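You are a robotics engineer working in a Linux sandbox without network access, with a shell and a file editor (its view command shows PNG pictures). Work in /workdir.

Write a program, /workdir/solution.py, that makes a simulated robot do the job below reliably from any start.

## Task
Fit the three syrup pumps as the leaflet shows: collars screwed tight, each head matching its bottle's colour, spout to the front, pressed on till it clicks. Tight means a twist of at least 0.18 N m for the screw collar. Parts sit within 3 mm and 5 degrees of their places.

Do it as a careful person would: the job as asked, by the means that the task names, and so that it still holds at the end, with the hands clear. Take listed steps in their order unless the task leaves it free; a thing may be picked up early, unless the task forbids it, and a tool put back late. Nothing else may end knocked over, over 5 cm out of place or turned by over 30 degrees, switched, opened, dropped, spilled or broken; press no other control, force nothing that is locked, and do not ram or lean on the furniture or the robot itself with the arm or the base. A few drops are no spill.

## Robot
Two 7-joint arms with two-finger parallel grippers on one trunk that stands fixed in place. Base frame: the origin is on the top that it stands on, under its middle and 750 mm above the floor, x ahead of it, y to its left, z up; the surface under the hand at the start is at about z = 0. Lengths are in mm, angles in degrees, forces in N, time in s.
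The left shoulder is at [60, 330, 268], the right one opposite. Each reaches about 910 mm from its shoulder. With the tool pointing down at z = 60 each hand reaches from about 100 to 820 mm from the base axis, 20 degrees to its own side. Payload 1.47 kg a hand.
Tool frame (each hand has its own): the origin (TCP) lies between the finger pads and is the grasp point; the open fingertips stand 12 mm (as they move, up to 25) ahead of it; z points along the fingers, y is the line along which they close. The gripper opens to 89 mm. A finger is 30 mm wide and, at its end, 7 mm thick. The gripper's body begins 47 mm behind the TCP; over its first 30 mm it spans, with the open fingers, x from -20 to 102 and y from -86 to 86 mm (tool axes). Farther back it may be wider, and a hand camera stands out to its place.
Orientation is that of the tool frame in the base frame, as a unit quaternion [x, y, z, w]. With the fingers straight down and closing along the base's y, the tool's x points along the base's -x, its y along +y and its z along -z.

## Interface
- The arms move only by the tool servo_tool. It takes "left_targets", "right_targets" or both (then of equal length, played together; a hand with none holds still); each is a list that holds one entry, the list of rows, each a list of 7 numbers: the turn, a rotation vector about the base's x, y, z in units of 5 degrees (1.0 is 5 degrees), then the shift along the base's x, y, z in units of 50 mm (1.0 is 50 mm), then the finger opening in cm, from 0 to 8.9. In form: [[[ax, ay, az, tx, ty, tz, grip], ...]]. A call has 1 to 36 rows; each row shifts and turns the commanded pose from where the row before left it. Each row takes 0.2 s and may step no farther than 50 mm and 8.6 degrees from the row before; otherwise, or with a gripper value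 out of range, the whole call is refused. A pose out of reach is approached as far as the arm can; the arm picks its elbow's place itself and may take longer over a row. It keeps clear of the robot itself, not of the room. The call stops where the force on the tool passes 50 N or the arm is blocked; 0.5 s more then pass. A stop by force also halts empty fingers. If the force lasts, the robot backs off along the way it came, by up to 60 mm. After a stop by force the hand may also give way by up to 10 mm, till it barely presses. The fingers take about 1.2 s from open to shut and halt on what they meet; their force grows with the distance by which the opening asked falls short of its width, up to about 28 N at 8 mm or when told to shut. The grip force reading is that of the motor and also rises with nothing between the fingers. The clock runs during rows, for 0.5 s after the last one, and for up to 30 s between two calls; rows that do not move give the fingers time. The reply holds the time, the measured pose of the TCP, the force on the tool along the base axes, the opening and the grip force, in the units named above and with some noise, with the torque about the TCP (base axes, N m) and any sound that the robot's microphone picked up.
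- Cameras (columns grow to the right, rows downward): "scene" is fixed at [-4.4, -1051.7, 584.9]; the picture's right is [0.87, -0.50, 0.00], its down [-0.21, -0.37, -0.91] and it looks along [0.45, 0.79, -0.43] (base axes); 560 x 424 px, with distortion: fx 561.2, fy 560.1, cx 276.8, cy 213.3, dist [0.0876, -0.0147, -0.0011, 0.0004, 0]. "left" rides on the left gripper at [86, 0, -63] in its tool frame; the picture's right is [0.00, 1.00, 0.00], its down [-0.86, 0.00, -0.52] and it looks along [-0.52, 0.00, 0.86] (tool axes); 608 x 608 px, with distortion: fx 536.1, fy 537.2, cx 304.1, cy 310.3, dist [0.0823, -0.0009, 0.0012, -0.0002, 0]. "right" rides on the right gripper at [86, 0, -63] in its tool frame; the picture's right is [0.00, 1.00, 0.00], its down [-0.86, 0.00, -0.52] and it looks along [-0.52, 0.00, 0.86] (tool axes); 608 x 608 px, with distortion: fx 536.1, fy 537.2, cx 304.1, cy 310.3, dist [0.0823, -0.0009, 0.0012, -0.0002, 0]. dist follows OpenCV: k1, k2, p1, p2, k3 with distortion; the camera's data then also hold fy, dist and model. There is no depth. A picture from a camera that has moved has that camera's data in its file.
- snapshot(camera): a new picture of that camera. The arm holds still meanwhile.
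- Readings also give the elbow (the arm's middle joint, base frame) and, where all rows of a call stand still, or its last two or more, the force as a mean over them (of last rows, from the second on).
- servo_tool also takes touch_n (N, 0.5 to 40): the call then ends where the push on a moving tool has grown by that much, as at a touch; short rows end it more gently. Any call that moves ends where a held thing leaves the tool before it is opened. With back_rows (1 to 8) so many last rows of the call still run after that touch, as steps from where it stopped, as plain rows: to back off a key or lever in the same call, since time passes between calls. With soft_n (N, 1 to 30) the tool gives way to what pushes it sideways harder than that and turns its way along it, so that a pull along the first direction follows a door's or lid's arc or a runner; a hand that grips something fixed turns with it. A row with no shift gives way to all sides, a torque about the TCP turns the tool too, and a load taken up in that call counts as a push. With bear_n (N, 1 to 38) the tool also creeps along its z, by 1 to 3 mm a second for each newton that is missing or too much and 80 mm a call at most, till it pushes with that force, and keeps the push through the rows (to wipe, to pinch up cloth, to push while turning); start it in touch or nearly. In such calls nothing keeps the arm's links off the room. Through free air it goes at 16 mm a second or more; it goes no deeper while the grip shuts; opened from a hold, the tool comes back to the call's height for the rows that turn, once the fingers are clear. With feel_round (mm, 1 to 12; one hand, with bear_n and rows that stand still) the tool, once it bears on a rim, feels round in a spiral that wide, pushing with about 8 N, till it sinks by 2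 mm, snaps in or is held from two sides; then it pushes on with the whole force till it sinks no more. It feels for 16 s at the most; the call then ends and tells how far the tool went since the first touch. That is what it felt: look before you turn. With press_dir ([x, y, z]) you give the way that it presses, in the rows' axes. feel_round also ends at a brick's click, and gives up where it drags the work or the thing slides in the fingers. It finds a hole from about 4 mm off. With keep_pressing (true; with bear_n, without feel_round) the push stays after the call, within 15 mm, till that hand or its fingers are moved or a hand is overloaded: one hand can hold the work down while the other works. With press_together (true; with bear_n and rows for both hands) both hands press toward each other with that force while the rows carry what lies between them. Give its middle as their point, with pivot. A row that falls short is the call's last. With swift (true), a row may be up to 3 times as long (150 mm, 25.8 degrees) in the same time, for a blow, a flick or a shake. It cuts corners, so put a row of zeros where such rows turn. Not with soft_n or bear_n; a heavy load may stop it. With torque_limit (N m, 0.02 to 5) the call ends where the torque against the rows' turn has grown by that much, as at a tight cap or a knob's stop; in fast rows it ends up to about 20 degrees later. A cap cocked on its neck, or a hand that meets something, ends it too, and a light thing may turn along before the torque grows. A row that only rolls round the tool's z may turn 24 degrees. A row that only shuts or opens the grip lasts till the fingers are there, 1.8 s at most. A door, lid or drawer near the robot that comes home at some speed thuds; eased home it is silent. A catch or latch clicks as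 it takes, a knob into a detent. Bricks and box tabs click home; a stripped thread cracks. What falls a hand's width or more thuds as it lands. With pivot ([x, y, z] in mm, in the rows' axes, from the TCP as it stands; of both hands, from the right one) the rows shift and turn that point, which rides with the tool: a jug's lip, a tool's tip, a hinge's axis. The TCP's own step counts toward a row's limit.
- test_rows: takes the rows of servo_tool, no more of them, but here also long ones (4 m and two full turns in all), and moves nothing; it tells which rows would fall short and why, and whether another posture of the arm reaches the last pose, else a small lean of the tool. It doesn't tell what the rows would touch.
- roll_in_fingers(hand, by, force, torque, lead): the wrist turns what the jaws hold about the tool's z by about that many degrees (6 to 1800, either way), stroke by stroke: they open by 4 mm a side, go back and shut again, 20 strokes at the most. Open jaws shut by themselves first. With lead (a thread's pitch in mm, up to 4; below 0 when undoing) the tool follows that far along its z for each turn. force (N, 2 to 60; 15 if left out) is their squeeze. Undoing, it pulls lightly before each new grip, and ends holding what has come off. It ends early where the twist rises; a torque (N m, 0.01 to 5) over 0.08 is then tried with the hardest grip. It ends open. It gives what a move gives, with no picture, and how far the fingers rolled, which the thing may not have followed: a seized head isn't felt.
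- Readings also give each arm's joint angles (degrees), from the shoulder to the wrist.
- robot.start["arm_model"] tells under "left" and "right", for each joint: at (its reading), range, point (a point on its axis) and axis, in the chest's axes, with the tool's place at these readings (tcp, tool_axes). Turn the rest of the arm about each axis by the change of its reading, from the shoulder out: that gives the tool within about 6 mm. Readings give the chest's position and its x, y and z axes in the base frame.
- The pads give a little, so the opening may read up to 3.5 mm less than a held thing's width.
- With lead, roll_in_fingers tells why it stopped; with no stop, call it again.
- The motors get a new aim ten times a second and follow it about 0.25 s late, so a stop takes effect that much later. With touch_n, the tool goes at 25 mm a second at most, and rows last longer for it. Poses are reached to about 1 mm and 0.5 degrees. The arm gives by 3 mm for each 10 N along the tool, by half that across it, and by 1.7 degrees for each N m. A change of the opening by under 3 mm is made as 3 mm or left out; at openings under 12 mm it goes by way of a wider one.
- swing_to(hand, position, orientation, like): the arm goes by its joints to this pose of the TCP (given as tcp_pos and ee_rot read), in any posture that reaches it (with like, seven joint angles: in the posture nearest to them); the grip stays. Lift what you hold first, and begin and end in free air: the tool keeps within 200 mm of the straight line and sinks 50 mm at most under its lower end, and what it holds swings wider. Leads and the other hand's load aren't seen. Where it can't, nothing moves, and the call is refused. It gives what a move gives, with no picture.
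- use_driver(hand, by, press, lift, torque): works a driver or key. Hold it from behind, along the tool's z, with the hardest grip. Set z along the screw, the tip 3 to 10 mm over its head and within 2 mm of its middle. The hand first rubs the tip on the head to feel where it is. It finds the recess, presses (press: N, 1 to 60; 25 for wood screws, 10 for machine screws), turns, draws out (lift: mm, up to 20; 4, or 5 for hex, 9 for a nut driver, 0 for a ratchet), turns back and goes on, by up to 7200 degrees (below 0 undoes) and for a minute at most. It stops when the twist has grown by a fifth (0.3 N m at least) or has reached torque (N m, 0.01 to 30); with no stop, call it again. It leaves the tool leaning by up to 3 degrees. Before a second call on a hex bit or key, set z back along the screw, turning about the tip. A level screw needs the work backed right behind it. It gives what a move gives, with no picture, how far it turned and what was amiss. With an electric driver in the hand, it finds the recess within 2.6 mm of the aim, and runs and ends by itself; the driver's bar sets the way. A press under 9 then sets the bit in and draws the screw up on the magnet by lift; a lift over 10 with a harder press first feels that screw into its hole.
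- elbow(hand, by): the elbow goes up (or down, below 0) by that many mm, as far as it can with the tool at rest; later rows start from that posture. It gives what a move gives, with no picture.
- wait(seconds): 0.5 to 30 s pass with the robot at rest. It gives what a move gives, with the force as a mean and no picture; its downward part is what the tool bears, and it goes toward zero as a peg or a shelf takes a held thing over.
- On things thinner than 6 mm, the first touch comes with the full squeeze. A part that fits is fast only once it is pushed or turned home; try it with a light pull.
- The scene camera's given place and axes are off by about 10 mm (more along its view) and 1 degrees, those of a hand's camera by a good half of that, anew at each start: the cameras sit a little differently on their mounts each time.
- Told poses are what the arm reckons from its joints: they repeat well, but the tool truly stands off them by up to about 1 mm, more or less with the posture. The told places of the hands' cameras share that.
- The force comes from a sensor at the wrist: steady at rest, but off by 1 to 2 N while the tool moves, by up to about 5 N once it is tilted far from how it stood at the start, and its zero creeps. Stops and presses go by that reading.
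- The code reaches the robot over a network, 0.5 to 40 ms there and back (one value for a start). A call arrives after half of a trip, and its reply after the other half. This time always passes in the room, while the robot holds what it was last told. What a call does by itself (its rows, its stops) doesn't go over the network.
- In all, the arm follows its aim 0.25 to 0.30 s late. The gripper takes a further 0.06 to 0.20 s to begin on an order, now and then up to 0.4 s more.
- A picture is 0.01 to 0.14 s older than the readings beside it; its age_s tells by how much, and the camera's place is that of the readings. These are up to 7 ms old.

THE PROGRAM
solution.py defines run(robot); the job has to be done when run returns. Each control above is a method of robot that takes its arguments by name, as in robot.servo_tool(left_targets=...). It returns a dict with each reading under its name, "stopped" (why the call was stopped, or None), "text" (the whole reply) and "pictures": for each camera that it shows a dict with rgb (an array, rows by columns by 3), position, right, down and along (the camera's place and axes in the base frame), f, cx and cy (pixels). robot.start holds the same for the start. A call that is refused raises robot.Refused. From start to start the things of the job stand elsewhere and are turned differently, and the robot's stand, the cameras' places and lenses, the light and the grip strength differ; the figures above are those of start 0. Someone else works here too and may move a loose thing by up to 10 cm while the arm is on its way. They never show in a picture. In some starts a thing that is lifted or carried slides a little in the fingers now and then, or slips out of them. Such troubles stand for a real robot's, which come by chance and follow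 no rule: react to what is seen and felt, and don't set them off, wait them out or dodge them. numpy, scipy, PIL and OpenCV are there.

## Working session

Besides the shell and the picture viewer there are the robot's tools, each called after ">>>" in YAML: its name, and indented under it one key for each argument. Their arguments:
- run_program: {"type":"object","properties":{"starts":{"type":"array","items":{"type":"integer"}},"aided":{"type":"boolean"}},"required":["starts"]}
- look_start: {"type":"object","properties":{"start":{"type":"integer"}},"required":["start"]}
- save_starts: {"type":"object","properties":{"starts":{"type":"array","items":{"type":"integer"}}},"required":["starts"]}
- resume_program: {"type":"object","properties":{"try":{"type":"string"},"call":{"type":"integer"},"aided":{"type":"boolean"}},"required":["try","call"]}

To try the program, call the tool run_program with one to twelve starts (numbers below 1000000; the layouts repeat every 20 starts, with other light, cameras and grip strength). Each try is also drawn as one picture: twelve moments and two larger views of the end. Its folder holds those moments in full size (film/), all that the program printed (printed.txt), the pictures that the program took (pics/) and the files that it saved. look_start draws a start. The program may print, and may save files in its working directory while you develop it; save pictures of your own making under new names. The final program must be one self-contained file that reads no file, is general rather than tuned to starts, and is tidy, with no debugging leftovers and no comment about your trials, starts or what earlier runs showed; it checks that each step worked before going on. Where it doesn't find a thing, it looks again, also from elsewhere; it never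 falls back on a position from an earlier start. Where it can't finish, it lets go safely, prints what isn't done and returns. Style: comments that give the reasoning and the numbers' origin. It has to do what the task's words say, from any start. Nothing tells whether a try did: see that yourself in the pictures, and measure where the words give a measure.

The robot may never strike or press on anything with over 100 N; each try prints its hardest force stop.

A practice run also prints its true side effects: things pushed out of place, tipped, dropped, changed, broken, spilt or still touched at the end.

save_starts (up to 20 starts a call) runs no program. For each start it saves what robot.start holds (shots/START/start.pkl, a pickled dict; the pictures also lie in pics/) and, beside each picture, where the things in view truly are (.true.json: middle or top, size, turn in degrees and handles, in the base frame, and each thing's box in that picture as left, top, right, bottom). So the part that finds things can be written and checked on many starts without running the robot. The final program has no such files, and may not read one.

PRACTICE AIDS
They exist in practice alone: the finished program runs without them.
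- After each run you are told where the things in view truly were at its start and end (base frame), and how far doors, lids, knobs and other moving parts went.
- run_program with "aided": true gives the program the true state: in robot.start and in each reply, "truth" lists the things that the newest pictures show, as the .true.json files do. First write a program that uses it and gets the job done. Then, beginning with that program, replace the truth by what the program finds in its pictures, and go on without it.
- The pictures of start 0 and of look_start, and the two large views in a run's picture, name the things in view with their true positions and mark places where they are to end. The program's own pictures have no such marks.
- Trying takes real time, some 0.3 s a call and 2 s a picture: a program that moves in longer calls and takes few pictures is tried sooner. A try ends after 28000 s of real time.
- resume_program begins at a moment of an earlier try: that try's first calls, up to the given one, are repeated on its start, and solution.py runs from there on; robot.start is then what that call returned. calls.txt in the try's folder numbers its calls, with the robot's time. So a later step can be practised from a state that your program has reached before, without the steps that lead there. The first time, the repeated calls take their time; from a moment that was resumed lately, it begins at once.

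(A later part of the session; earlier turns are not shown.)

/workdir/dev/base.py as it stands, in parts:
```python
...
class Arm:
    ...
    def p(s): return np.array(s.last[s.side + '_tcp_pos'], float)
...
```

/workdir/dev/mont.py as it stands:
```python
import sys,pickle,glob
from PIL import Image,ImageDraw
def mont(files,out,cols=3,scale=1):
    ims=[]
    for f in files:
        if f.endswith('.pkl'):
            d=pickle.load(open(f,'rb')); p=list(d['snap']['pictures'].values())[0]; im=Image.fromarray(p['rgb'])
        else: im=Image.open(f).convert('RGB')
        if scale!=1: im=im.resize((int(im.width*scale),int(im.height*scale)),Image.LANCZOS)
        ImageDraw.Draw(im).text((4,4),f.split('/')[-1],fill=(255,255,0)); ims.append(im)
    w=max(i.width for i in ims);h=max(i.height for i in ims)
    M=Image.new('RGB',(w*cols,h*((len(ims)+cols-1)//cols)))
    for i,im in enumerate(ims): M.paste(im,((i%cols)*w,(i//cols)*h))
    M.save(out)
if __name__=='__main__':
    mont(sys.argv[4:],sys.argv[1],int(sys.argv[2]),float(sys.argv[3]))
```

View /workdir/dev/m.png

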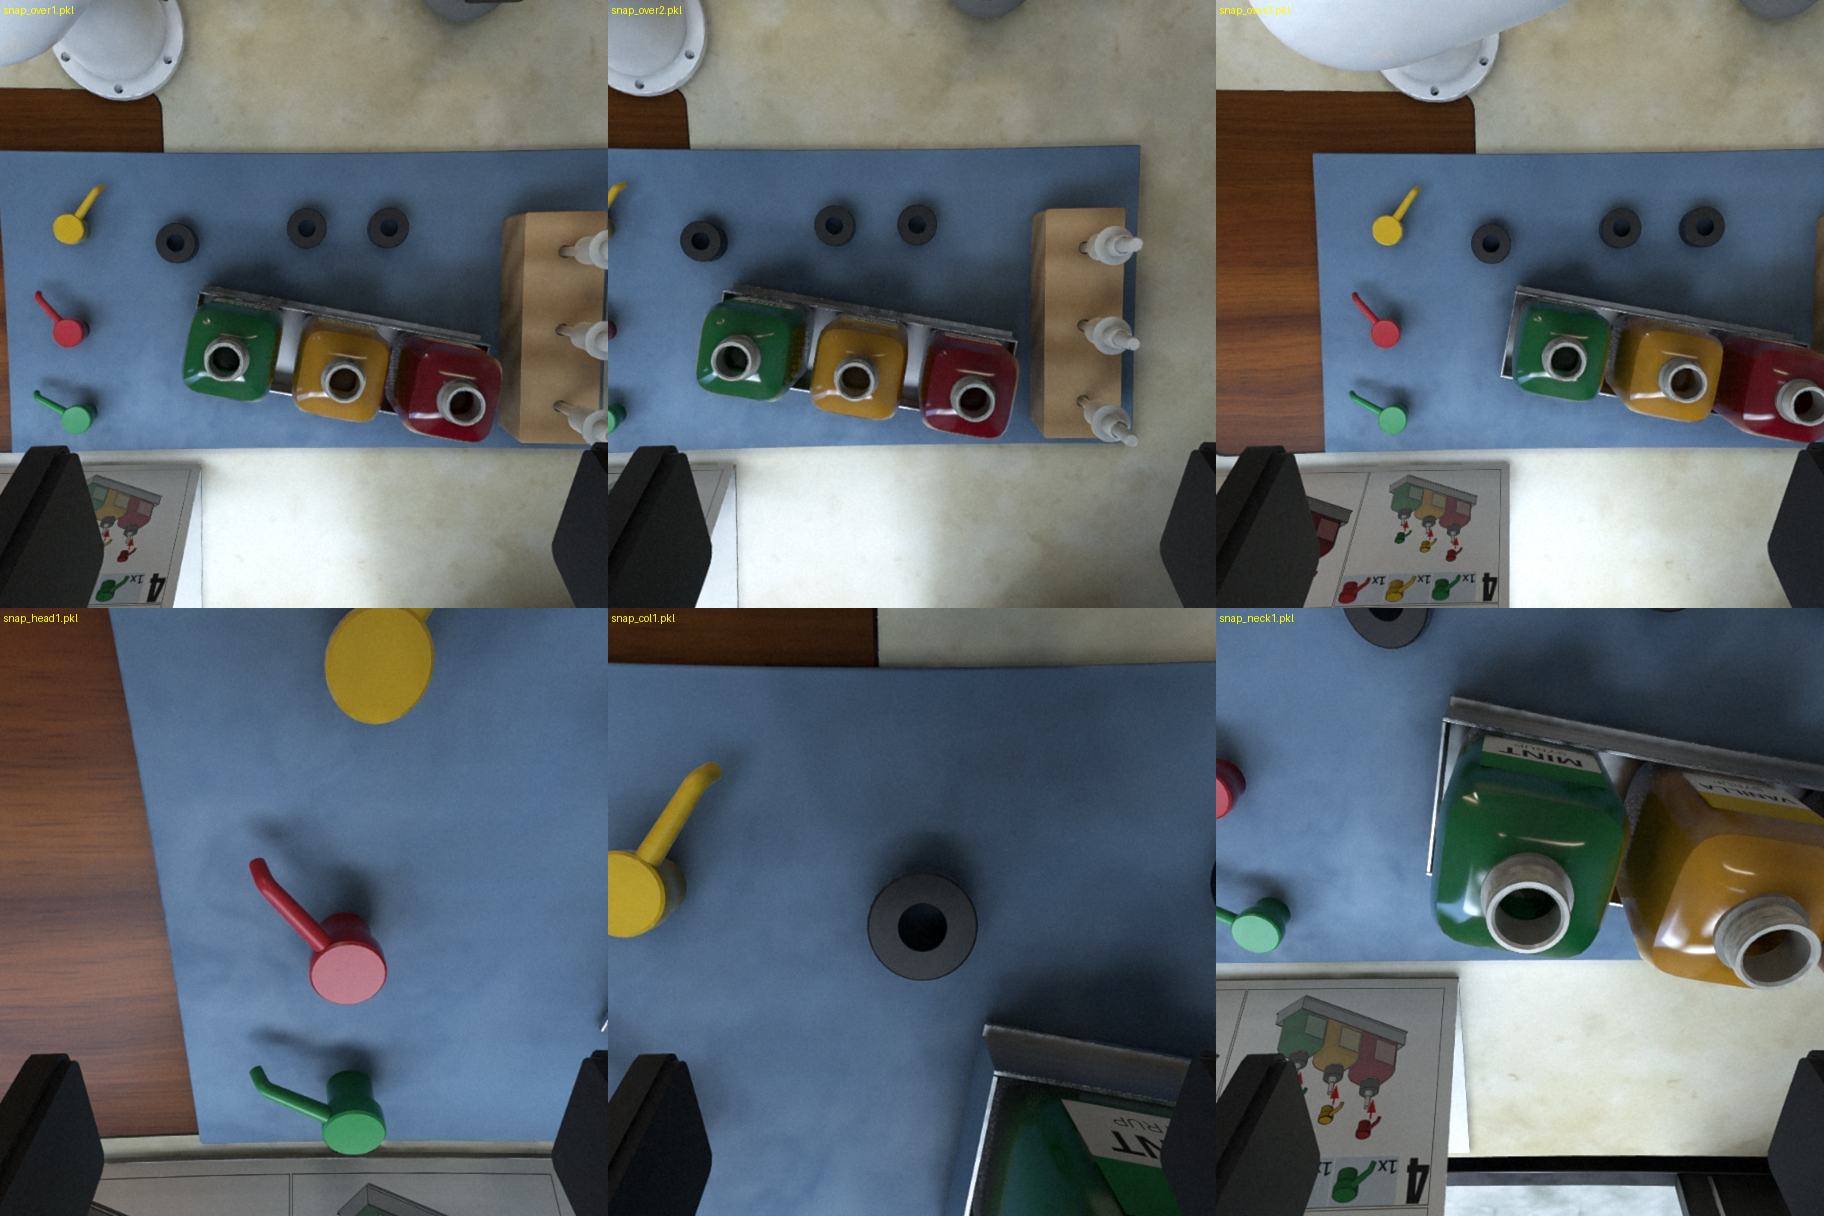

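View /workdir/dev/m2.png

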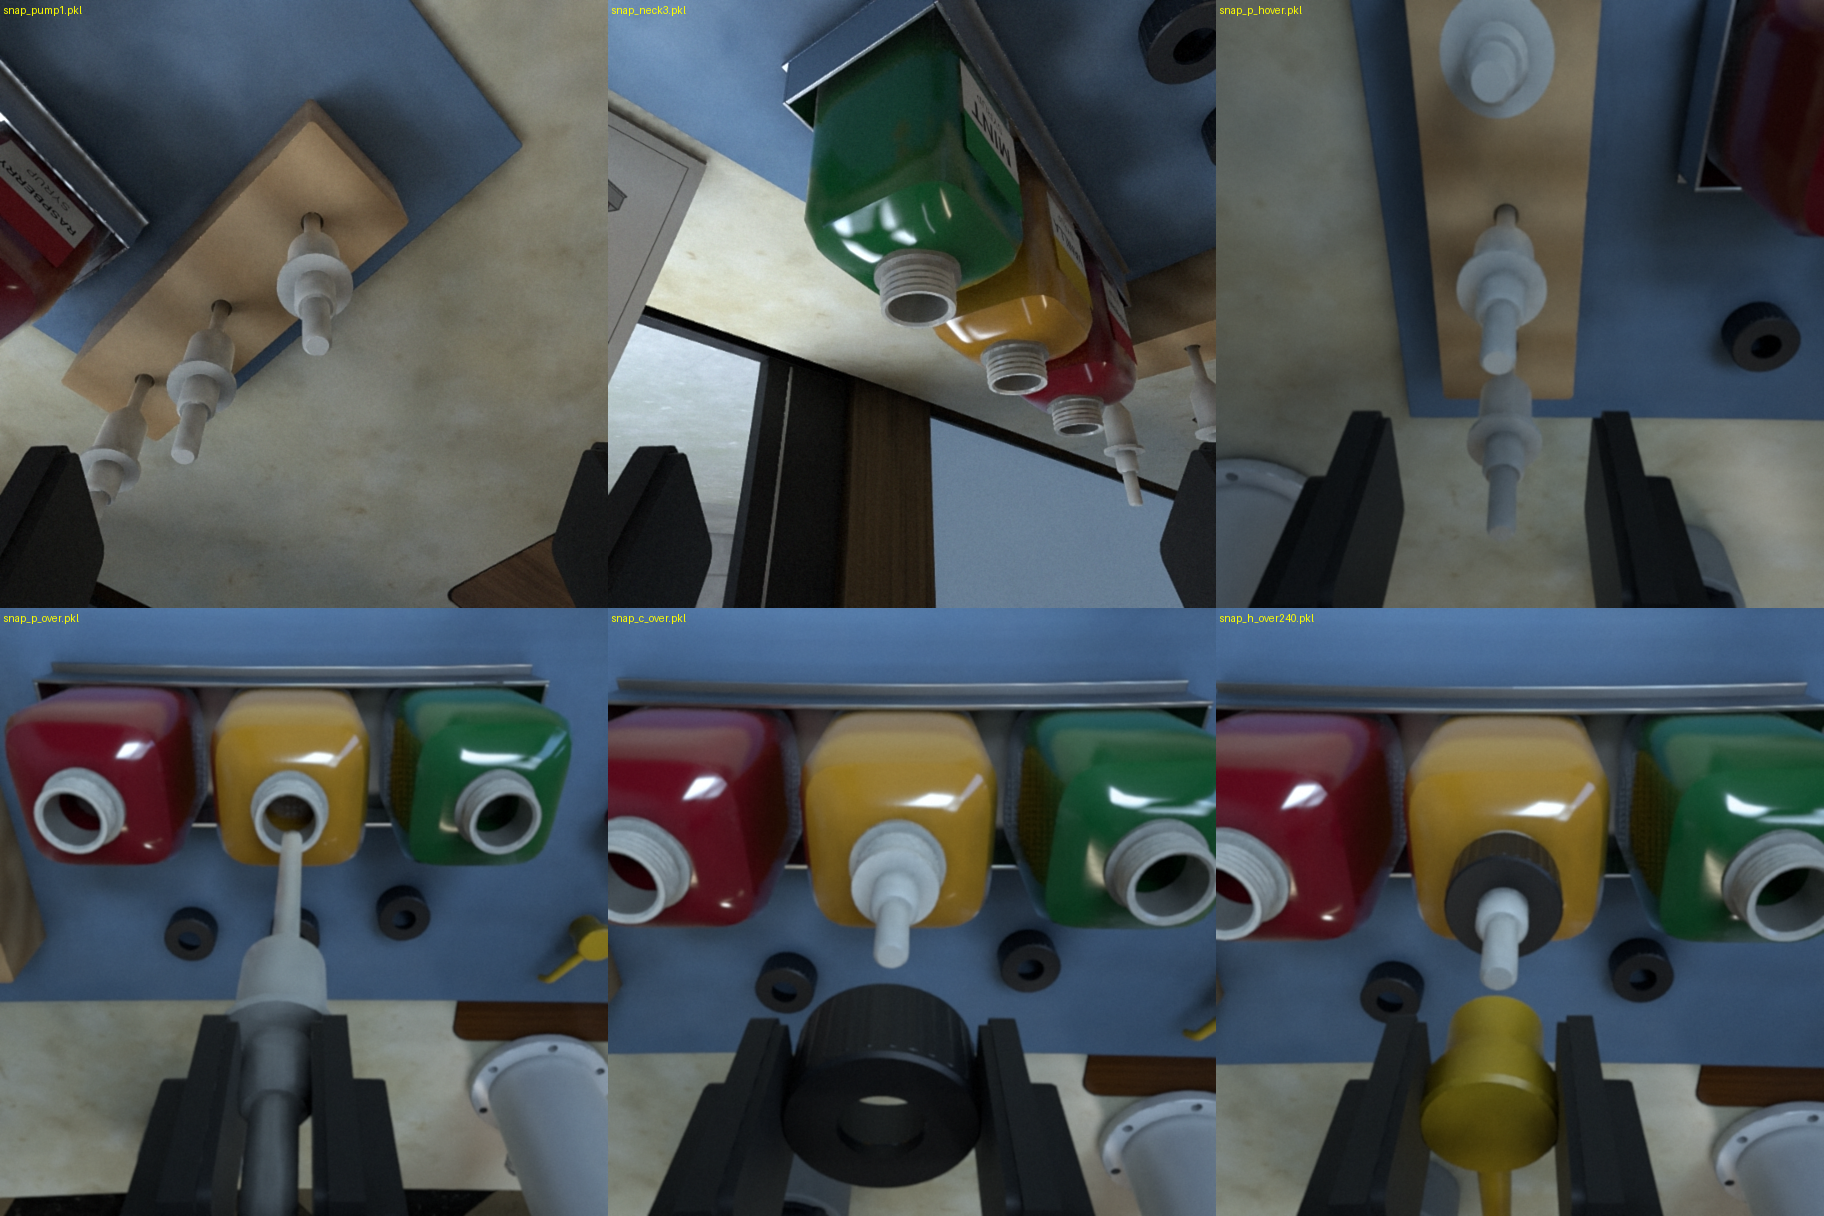

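```bash
cd /workdir; cat > dev/lay.py <<'E'
import json,pickle,numpy as np,cv2,glob
def things(s):
    T={}
    for f in sorted(glob.glob(f'/workdir/shots/{s}/pics/*.true.json')):
        for t in json.load(open(f))['things']:
            T[(t['name'],tuple(t['centre']))]=t
    return list(T.values())
if __name__=='__main__':
    ims=[]
    for s in range(20):
        im=np.full((420,460,3),255,np.uint8); k=0.4
        P=lambda p:(int(200-(p[1])*k-20),int(400-p[0]*k*1.0-40))
        st=pickle.load(open(f'/workdir/shots/{s}/start.pkl','rb'))
        for t in things(s):
            c=np.array(t['centre'][:2]); a=np.radians(t['yaw']); u=np.array([np.cos(a),np.sin(a)]); v=np.array([-u[1],u[0]])
            q=[c+i*u*t['size'][0]/2+j*v*t['size'][1]/2 for i,j in((1,1),(1,-1),(-1,-1),(-1,1))]
            col={'syrup rack':(0,0,255),'leaflet':(0,150,0),'pump head':(0,160,220)}.get(t['name'],(0,0,0))
            cv2.polylines(im,[np.array([P(x) for x in q])],True,col,1)
            if t['name']=='syrup rack': cv2.arrowedLine(im,P(c),P(c-v*80),col,1)
            if t['name']=='pump head': cv2.circle(im,P(c+v*19),5,col,-1)
        for y in(330,-330): cv2.circle(im,P((60,y)),25,(128,128,128),1)
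        for sd in('left','right'): cv2.circle(im,P(st[sd+'_tcp_pos']),4,(255,0,0),-1)
        cv2.putText(im,str(s),(5,20),0,.7,(0,0,0),2); ims.append(im[60:400])
        print(s,st['left_tcp_pos'],st['right_tcp_pos'],st['chest position'],st['left_joint angles'],st['right_joint angles'])
    cv2.imwrite('/workdir/dev/m.png',np.vstack([np.hstack(ims[i:i+4]) for i in range(0,20,4)]))
E
python3 dev/lay.py
```

```text
0 [462.3, -7.8, 361.0] [371.3, -387.3, 414.3] [0.0, 0.0, 267.9] [28.1, 10.4, 13.7, 82.7, -2.5, 87.1, -138.3] [-53.7, -34.0, 27.5, 112.2, 15.1, 98.4, 151.9]
1 [456.0, 82.4, 400.0] [368.5, -279.9, 360.3] [0.1, 0.0, 268.1] [28.6, -0.5, 3.4, 89.2, 0.0, 91.2, -147.9] [73.3, -47.6, -38.9, 122.3, -27.7, 97.1, -139.0]
2 [340.1, 193.7, 414.9] [373.0, -119.8, 320.0] [0.1, 0.0, 268.1] [63.3, -33.4, -23.8, 112.8, -13.0, 98.1, -138.8] [54.7, -20.9, -17.3, 121.6, -6.2, 78.5, -140.3]
3 [371.4, 122.7, 350.2] [373.6, -117.0, 336.6] [-0.0, 0.1, 268.0] [49.2, -20.6, -12.5, 116.9, -4.4, 83.3, -142.2] [55.6, -20.4, -17.6, 118.4, -6.1, 81.2, -140.0]
4 [462.4, 16.3, 369.9] [353.3, -299.1, 343.1] [0.2, -0.1, 268.1] [22.2, 7.6, 17.5, 84.8, -2.3, 88.0, -140.3] [71.9, -53.5, -38.4, 127.3, -30.3, 98.1, -138.0]
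5 [376.4, 108.1, 326.2] [341.1, -191.6, 411.7] [0.1, 0.0, 268.0] [50.1, -18.5, -12.7, 119.0, -4.1, 79.1, -141.1] [66.1, -33.8, -25.4, 113.2, -14.0, 97.8, -137.4]
6 [361.4, 151.1, 409.1] [381.3, -90.2, 331.7] [-0.1, -0.1, 268.0] [61.7, -24.9, -22.4, 108.9, -9.2, 94.3, -139.5] [45.5, -15.3, -7.6, 115.6, -2.1, 79.5, -141.4]
7 [514.5, 31.3, 314.9] [341.7, -311.8, 388.9] [0.0, 0.0, 268.0] [5.7, 15.0, 32.8, 86.4, -8.2, 81.0, -141.2] [71.6, -52.9, -35.0, 119.9, -28.3, 105.3, -139.5]
8 [526.7, 88.7, 360.1] [321.2, -223.8, 368.4] [0.1, -0.0, 268.0] [3.3, 11.2, 27.8, 82.8, -5.2, 87.2, -149.1] [61.6, -42.7, -24.2, 125.6, -16.2, 94.3, -137.9]
9 [381.9, 86.9, 331.7] [326.6, -216.1, 373.6] [0.0, -0.0, 267.9] [37.4, -14.7, -0.2, 115.2, -0.1, 79.5, -142.9] [62.4, -40.7, -24.5, 123.8, -15.7, 94.2, -137.8]
10 [318.6, 36.8, 383.9] [355.5, -296.0, 399.3] [0.1, -0.0, 268.0] [44.0, -16.2, 3.8, 108.0, 1.1, 87.9, -132.2] [74.3, -49.0, -36.3, 116.2, -27.6, 104.7, -139.2]
11 [370.7, 125.7, 398.8] [330.0, -211.1, 391.9] [-0.1, 0.1, 268.0] [39.9, -19.0, -5.1, 107.9, -1.7, 91.0, -145.0] [63.8, -38.8, -24.7, 119.5, -15.2, 96.4, -137.5]
12 [378.9, 98.6, 414.9] [410.4, -214.2, 326.8] [-0.1, 0.1, 268.0] [37.7, -13.9, -1.4, 100.7, -0.3, 93.2, -143.7] [78.8, -34.1, -45.2, 120.7, -23.6, 85.2, -138.9]
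13 [456.1, 74.9, 404.3] [312.0, -237.2, 395.9] [0.0, -0.2, 268.0] [27.5, 0.6, 5.3, 87.2, 0.0, 92.2, -147.3] [62.3, -44.1, -23.5, 121.6, -16.4, 99.7, -137.9]
14 [389.5, 38.9, 315.0] [373.3, -274.0, 321.0] [0.1, -0.1, 268.1] [32.1, -7.8, 8.7, 111.1, 1.3, 76.7, -139.6] [71.4, -47.2, -40.7, 128.7, -28.6, 90.5, -139.1]
15 [347.6, 180.8, 343.2] [342.5, -189.8, 381.0] [-0.1, 0.1, 268.1] [61.6, -33.9, -24.5, 125.4, -13.4, 86.2, -138.2] [63.9, -34.8, -25.0, 119.3, -13.9, 92.8, -137.6]
16 [493.4, -6.6, 310.6] [357.3, -293.9, 342.1] [-0.1, -0.1, 267.9] [19.2, 14.9, 22.2, 85.8, -5.7, 80.3, -138.4] [71.5, -51.9, -38.5, 127.0, -29.6, 96.8, -138.6]
17 [376.4, 108.1, 347.7] [375.3, -271.7, 356.1] [-0.1, 0.0, 268.0] [50.0, -18.3, -12.4, 115.4, -3.9, 82.5, -141.3] [73.4, -45.3, -39.4, 122.1, -27.2, 95.3, -139.2]
18 [391.4, -23.5, 388.2] [311.9, -471.0, 374.6] [-0.1, -0.1, 268.0] [39.1, 2.6, 8.0, 87.5, -0.4, 89.8, -132.8] [-51.0, -37.2, 14.0, 124.2, 8.4, 92.1, 140.6]
19 [318.3, 36.3, 401.4] [361.4, -290.0, 314.5] [0.1, 0.0, 268.2] [36.7, -15.4, 9.8, 104.1, 2.6, 91.1, -133.8] [70.2, -51.5, -40.2, 131.4, -30.6, 92.2, -138.6]
```

View /workdir/dev/m.png

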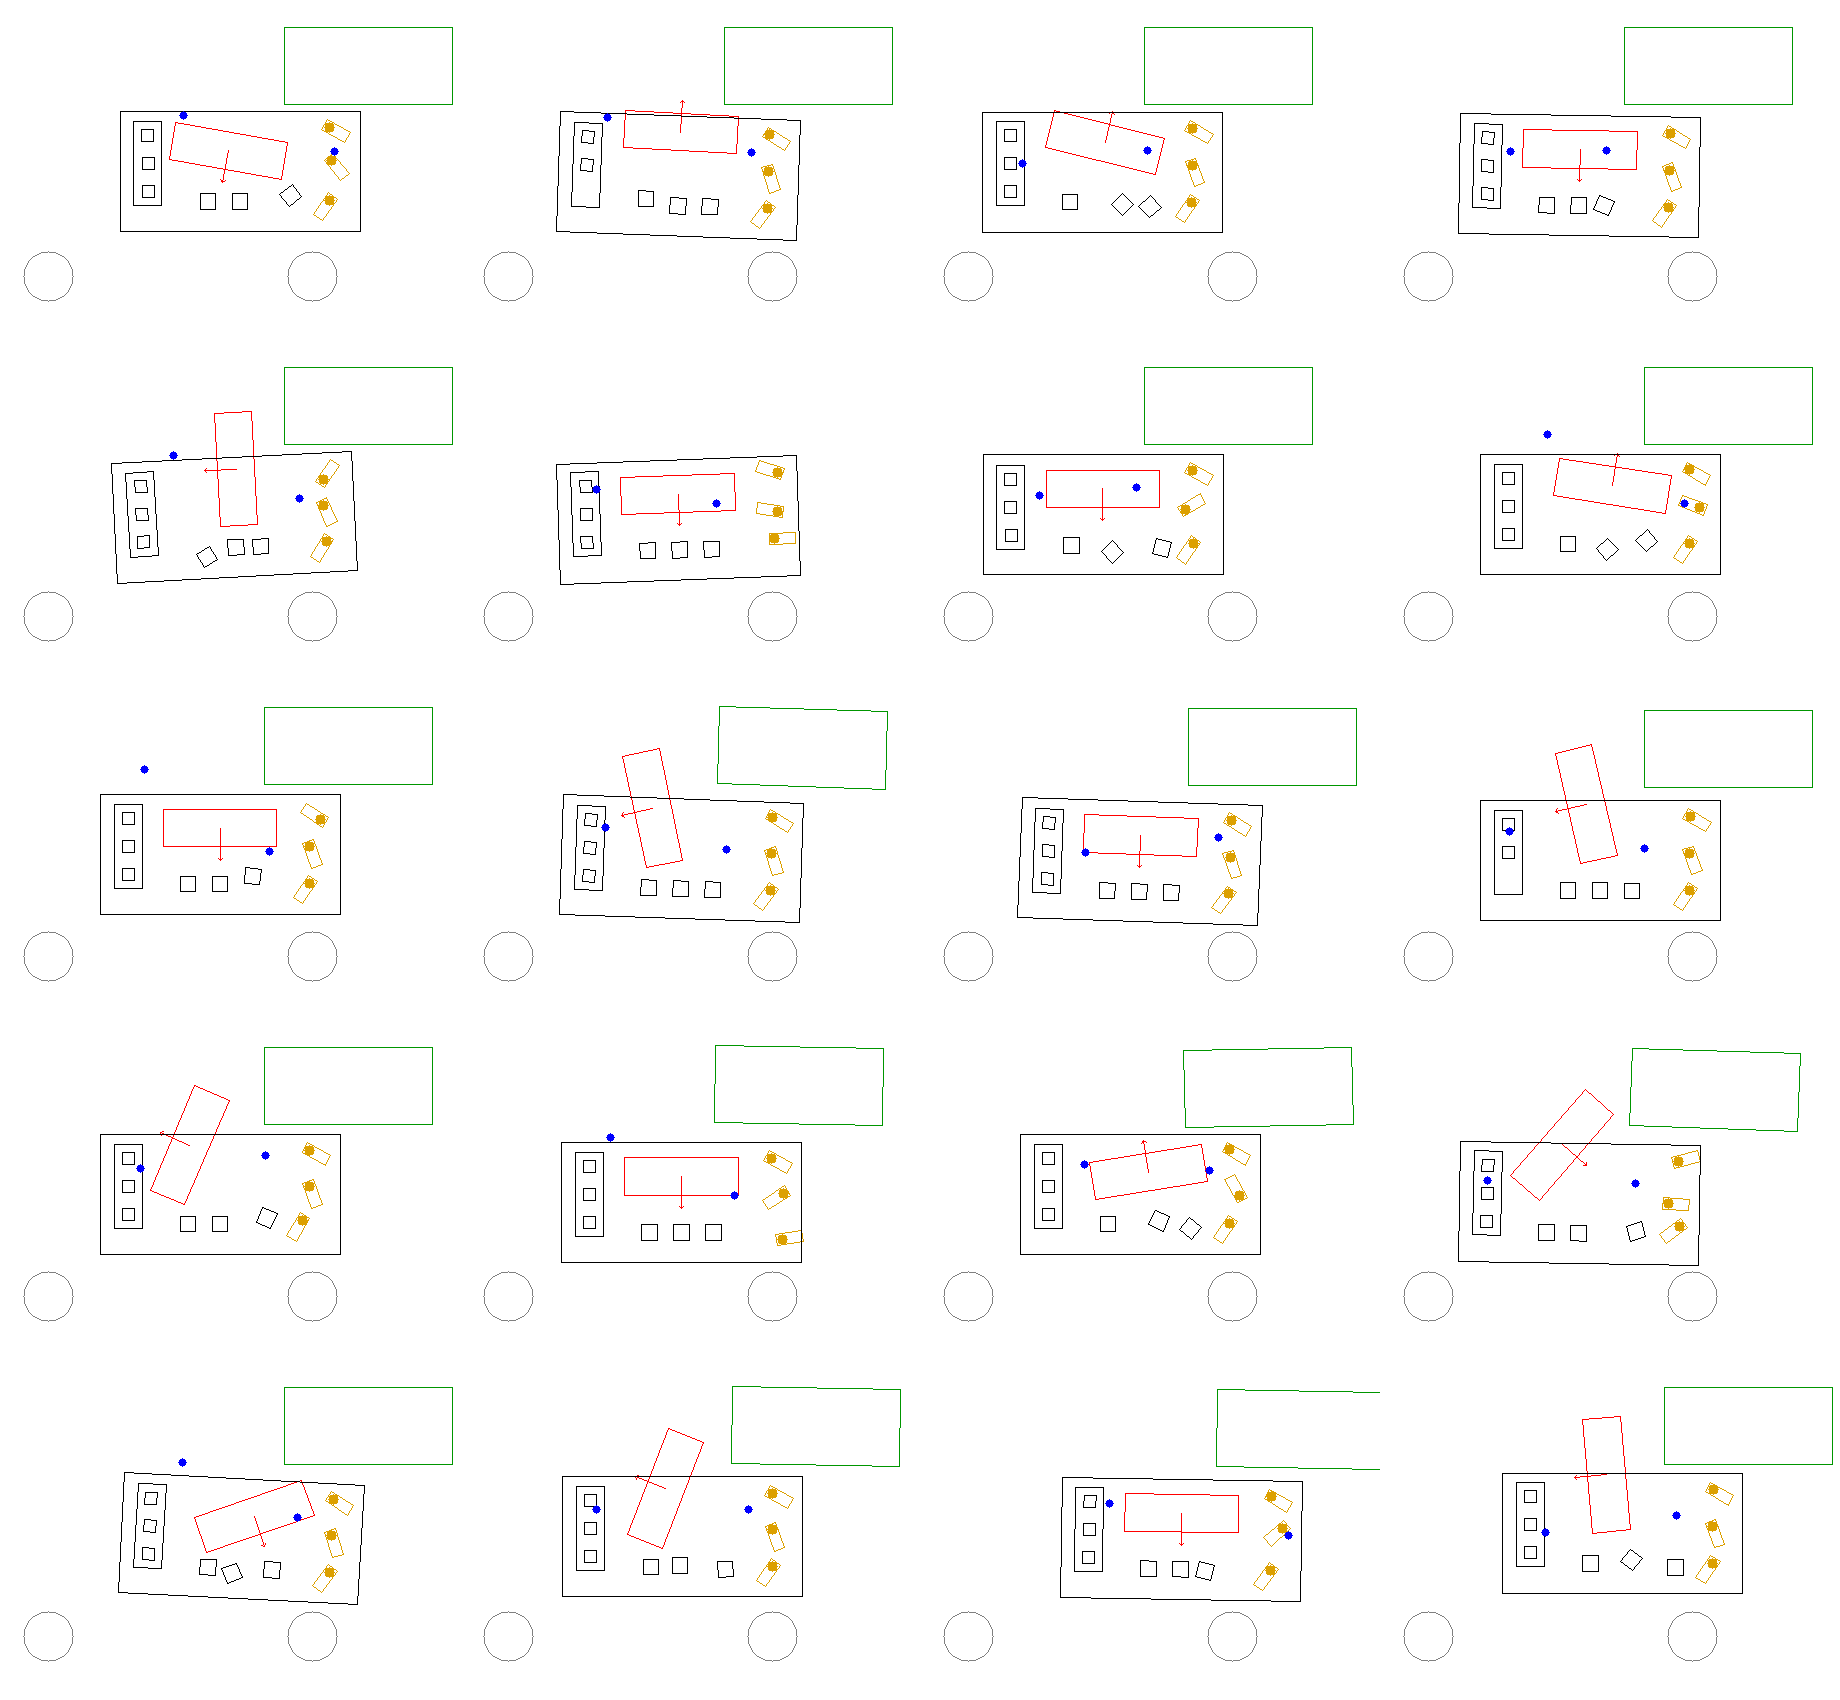

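```bash
cd /workdir; cut -c1-420 runs/007_start8/printed.txt | tail -32; echo; cut -c1-300 runs/011_start8/printed.txt | tail -40; python3 - <<'E'
import pickle
s=pickle.load(open('shots/0/start.pkl','rb'))
print(s['arm_model']['right']); print(s.keys())
E
```

```text
fingers rolled: 720.0
strokes: 6
roll       181.3 [ 381.1 -100.7  159. ] lean [0.34 0.64] F [0.0, 0.2, -0.4] M [-0.03, -0.01, -0.01] w 58.1 0.1 the twist at the wrist rose to the torque asked for {'fingers rolled': 371.0, 'strokes': 5}
.0]
right_ee_rot: [0.987, -0.16, 0.002, -0.006]
right_contact_force: [0.0, 0.2, -0.4]
right_mean force: [0.17, 0.13, -0.36]
right_moment: [-0.03, -0.01, -0.01]
right_gripper_width: 58.1
right_grip_force: 0.1
right_joint angles: [-3.5, -12.0, 38.1, 139.3, 10.1, 50.1, 45.9]
right_elbow: [40.9, -295.9, 562.9]
chest position: [0.1, -0.0, 268.0]
chest axes: [[1.0, 0.0, 0.0], [0.0, 1.0, 0.0], [0.0, 0.0, 1.0]]
fingers rolled: 371.0
strokes: 5
stopped: the twist at the wrist rose to the torque asked for
roll       194.3 [ 381.3 -100.7  159. ] lean [0.17 0.32] F [-0.2, -0.1, -0.1] M [0.0, -0.04, -0.01] w 57.1 0.2 the twist at the wrist rose to the torque asked for {'fingers rolled': 1.0, 'strokes': 2}
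9.0]
right_ee_rot: [0.985, -0.173, 0.001, -0.003]
right_contact_force: [-0.2, -0.1, -0.1]
right_mean force: [-0.09, 0.01, -0.09]
right_moment: [0.0, -0.04, -0.01]
right_gripper_width: 57.1
right_grip_force: 0.2
right_joint angles: [-3.4, -11.8, 38.0, 139.1, 9.6, 50.3, 47.8]
right_elbow: [41.9, -297.0, 562.9]
chest position: [0.1, -0.0, 268.0]
chest axes: [[1.0, 0.0, 0.0], [0.0, 1.0, 0.0], [0.0, 0.0, 1.0]]
fingers rolled: 1.0
strokes: 2
stopped: the twist at the wrist rose to the torque asked for

push       245.3 [380.5 -99.7 215.9] lean [ 0.23 -0.11] F [-0.8, -0.4, 7.8] M [-0.04, 0.01, -0.01] w 27.7 28.3 None 
push       246.7 [380.6 -99.6 213.7] lean [ 0.23 -0.11] F [-0.4, -0.2, 7.0] M [-0.04, 0.04, 0.0] w 27.7 27.9 None 
push       248.1 [380.6 -99.6 213.7] lean [ 0.23 -0.11] F [-1.0, -0.8, 8.6] M [-0.03, 0.04, 0.0] w 27.7 27.4 None 
push       249.5 [380.6 -99.5 213.3] lean [ 0.23 -0.23] F [-1.9, -1.5, 10.9] M [-0.09, 0.06, -0.01] w 27.7 27.8 None 
[([380.0, -100.0, 105.0], -90.0, 0), ([380.0, -100.0, 140.0], -7.0, 0), ([362.0, -100.0, 191.0], -89.0, 1)]
push       250.9 [380.2 -99.7 212.9] lean [ 0.34 -0.12] F [-0.3, -2.1, 13.2] M [-0.1, -0.01, -0.01] w 27.7 28.1 None 
push       252.3 [380.1 -99.8 212.7] lean [0.57 0.23] F [-0.5, -2.2, 13.7] M [-0.14, 0.0, 0.0] w 27.7 27.6 None 
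push       253.7 [380.2 -99.9 212.5] lean [0.46 0.34] F [-2.3, -1.8, 15.4] M [-0.11, 0.08, 0.01] w 27.7 27.9 None 
push       255.1 [380.3 -99.9 212.1] lean [0.69 0.34] F [-0.2, -1.4, 16.3] M [-0.11, 0.01, 0.0] w 27.7 27.6 None 
[([380.0, -100.0, 105.0], -90.0, 0), ([380.0, -100.0, 140.0], -7.0, 0), ([361.0, -100.0, 190.0], -90.0, 1)]
push       256.6 [380.3 -99.9 212. ] lean [0.69 0.34] F [-0.7, -2.2, 18.9] M [-0.14, 0.03, -0.01] w 27.7 27.9 None 
push       258.0 [380.4 -99.9 211.6] lean [0.57 0.34] F [-2.6, -1.9, 20.4] M [-0.12, 0.12, 0.0] w 27.7 27.3 None 
push       259.4 [380.5 -99.8 211.4] lean [0.57 0.34] F [-2.2, -3.6, 23.0] M [-0.19, 0.09, -0.01] w 27.7 28.6 None 
push       260.8 [ 380.2 -100.1  207.5] lean [0.8  0.46] F [1.3, 0.0, 16.5] M [-0.07, -0.02, -0.01] w 27.7 27.7 None {'heard': 'snap'}
[([380.0, -100.0, 105.0], -90.0, 0), ([380.0, -100.0, 140.0], -7.0, 0), ([362.0, -100.0, 186.0], -90.0, 1)]
push       262.2 [ 380.3 -100.1  207.5] lean [0.69 0.57] F [-1.0, 0.6, 18.3] M [-0.05, 0.01, -0.02] w 27.7 28.0 None 
push       263.6 [ 380.3 -100.   207.5] lean [0.69 0.57] F [-0.9, -2.0, 22.6] M [-0.12, 0.06, -0.01] w 27.7 27.4 None 
push       265.0 [ 380.3 -100.   207.5] lean [0.69 0.46] F [-1.7, -3.0, 25.0] M [-0.13, 0.08, 0.0] w 27.7 27.9 None 
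push       266.4 [ 380.3 -100.   207.4] lean [0.92 0.69] F [-0.8, -1.8, 25.9] M [-0.12, 0.04, -0.01] w 27.7 27.2 None 
[([380.0, -100.0, 105.0], -90.0, 0), ([380.0, -100.0, 140.0], -7.0, 0), ([362.0, -100.0, 186.0], -90.0, 0)]
push       267.9 [ 380.4 -100.   207.2] lean [0.8  0.69] F [-3.0, -1.5, 28.0] M [-0.1, 0.05, 0.0] w 27.7 28.0 None 
push       269.2 [380.5 -99.9 207.1] lean [1.03 0.8 ] F [-0.4, -1.0, 28.7] M [-0.1, 0.01, -0.01] w 27.7 27.8 None 
push       270.6 [ 380.5 -100.   205.6] lean [1.03 0.8 ] F [-0.2, -0.9, 28.8] M [-0.08, 0.02, 0.0] w 27.7 28.5 None 
push       272.0 [380.6 -99.9 204.3] lean [1.03 0.8 ] F [0.0, -0.7, 29.0] M [-0.09, 0.04, 0.0] w 27.7 28.4 None 
[([380.0, -100.0, 105.0], -90.0, 0), ([380.0, -100.0, 140.0], -7.0, 0), ([362.0, -100.0, 186.0], -89.0, 0)]
push       273.5 [380.8 -99.8 203.2] lean [1.03 0.8 ] F [-0.3, -0.7, 29.0] M [-0.1, 0.02, -0.01] w 27.7 28.4 None 
push       274.9 [380.5 -99.8 201.7] lean [1.03 0.8 ] F [-0.6, -0.8, 29.2] M [-0.1, 0.02, -0.02] w 27.7 27.8 None 
push       276.3 [380.5 -99.8 201.4] lean [1.15 0.92] F [0.5, 1.1, 28.5] M [-0.1, 0.0, -0.03] w 27.7 27.7 None 
push       277.7 [380.5 -99.8 200.4] lean [1.15 0.92] F [0.3, 0.6, 28.9] M [-0.09, 0.03, -0.01] w 27.7 28.0 None 
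[([380.0, -100.0, 105.0], -90.0, 0), ([380.0, -100.0, 140.0], -7.0, 0), ([362.0, -100.0, 186.0], -89.0, 0)]
push       279.1 [380.9 -99.9 198.1] lean [1.03 0.8 ] F [-1.1, -0.9, 28.7] M [-0.09, 0.01, -0.01] w 27.7 27.6 None 
push       280.5 [380.9 -99.9 198.1] lean [1.03 0.91] F [0.1, 1.0, 28.7] M [-0.08, 0.01, -0.02] w 27.7 28.3 None 
[ -3.84  -4.88 -36.  ]
[([380.0, -100.0, 105.0], -90.0, 0), ([380.0, -100.0, 140.0], -7.0, 0), ([362.0, -100.0, 186.0], -89.0, 0)]
back       282.1 [ 379.  -100.2  210.1] lean [0.34 0.11] F [-0.3, 0.2, 0.3] M [-0.05, -0.02, 0.0] w 27.7 28.0 None {'heard': 'pop'}
[([380.0, -100.0, 105.0], -90.0, 0), ([380.0, -100.0, 140.0], -7.0, 0), ([360.0, -100.0, 198.0], -89.0, 0)]
open       283.6 [ 379.2 -100.9  210.3] lean [ 0.34 -0.  ] F [0.2, 0.3, 0.1] M [-0.04, 0.03, -0.01] w 43.9 0.1 None {'heard': 'thud'}
[([380.0, -100.0, 105.0], -90.0, 0), ([380.0, -100.0, 140.0], -7.0, 0)]
up         285.4 [ 379.5 -100.5  270.3] lean [ 0.34 -0.  ] F [0.0, 0.0, -0.2] M [0.0, -0.01, 0.0] w 43.9 0.1 None 
[([380.0, -100.0, 105.0], -90.0, 0), ([380.0, -100.0, 140.0], -7.0, 0)]
{'at': [-53.75, -34.01, 27.51, 112.19, 15.14, 98.37, 151.92], 'range': [[-175.0, 175.0], [-116.0, 118.0], [-175.0, 175.0], [-3.0, 181.0], [-175.0, 175.0], [-95.0, 178.0], [-175.0, 175.0]], 'point': [[60.0, -330.0, 0.0], [60.0, -330.0, 0.0], [-36.9, -197.8, 242.9], [5.5, -214.6, 269.0], [304.1, -351.3, 393.1], [304.1, -351.3, 393.1], [371.2, -387.2, 296.2]], 'axis': [[0.0, 0.0, 1.0], [0.8064, 0.5914, 0.0], [-0.3308, 0.4511, 0.8289], [0.4888, 0.8333, -0.2584], [0.8724, -0.4664, 0.1464], [0.4715, 0.8819, -0.0001], [0.0007, -0.0005, -1.0]], 'slides': [False, False, False, False, False, False, False], 'tcp': [371.3, -387.3, 146.4], 'tool_axes': [[-1.0, 0.0009, -0.0007], [0.0009, 1.0, -0.0005], [0.0007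, -0.0005, -1.0]]}
dict_keys(['stopped', 'text', 'clock', 'left_tcp_pos', 'left_ee_rot', 'left_contact_force', 'left_moment', 'left_gripper_width', 'left_grip_force', 'left_joint angles', 'left_elbow', 'right_tcp_pos', 'right_ee_rot', 'right_contact_force', 'right_moment', 'right_gripper_width', 'right_grip_force', 'right_joint angles', 'right_elbow', 'chest position', 'chest axes', 'pictures', 'arm_model'])
```

```bash
cd /workdir; python3 dev/mont.py dev/m.png 5 0.68 $(for i in $(seq 0 19); do ls shots/$i/pics/*scene.png; done)
```

```text
(no output)
```

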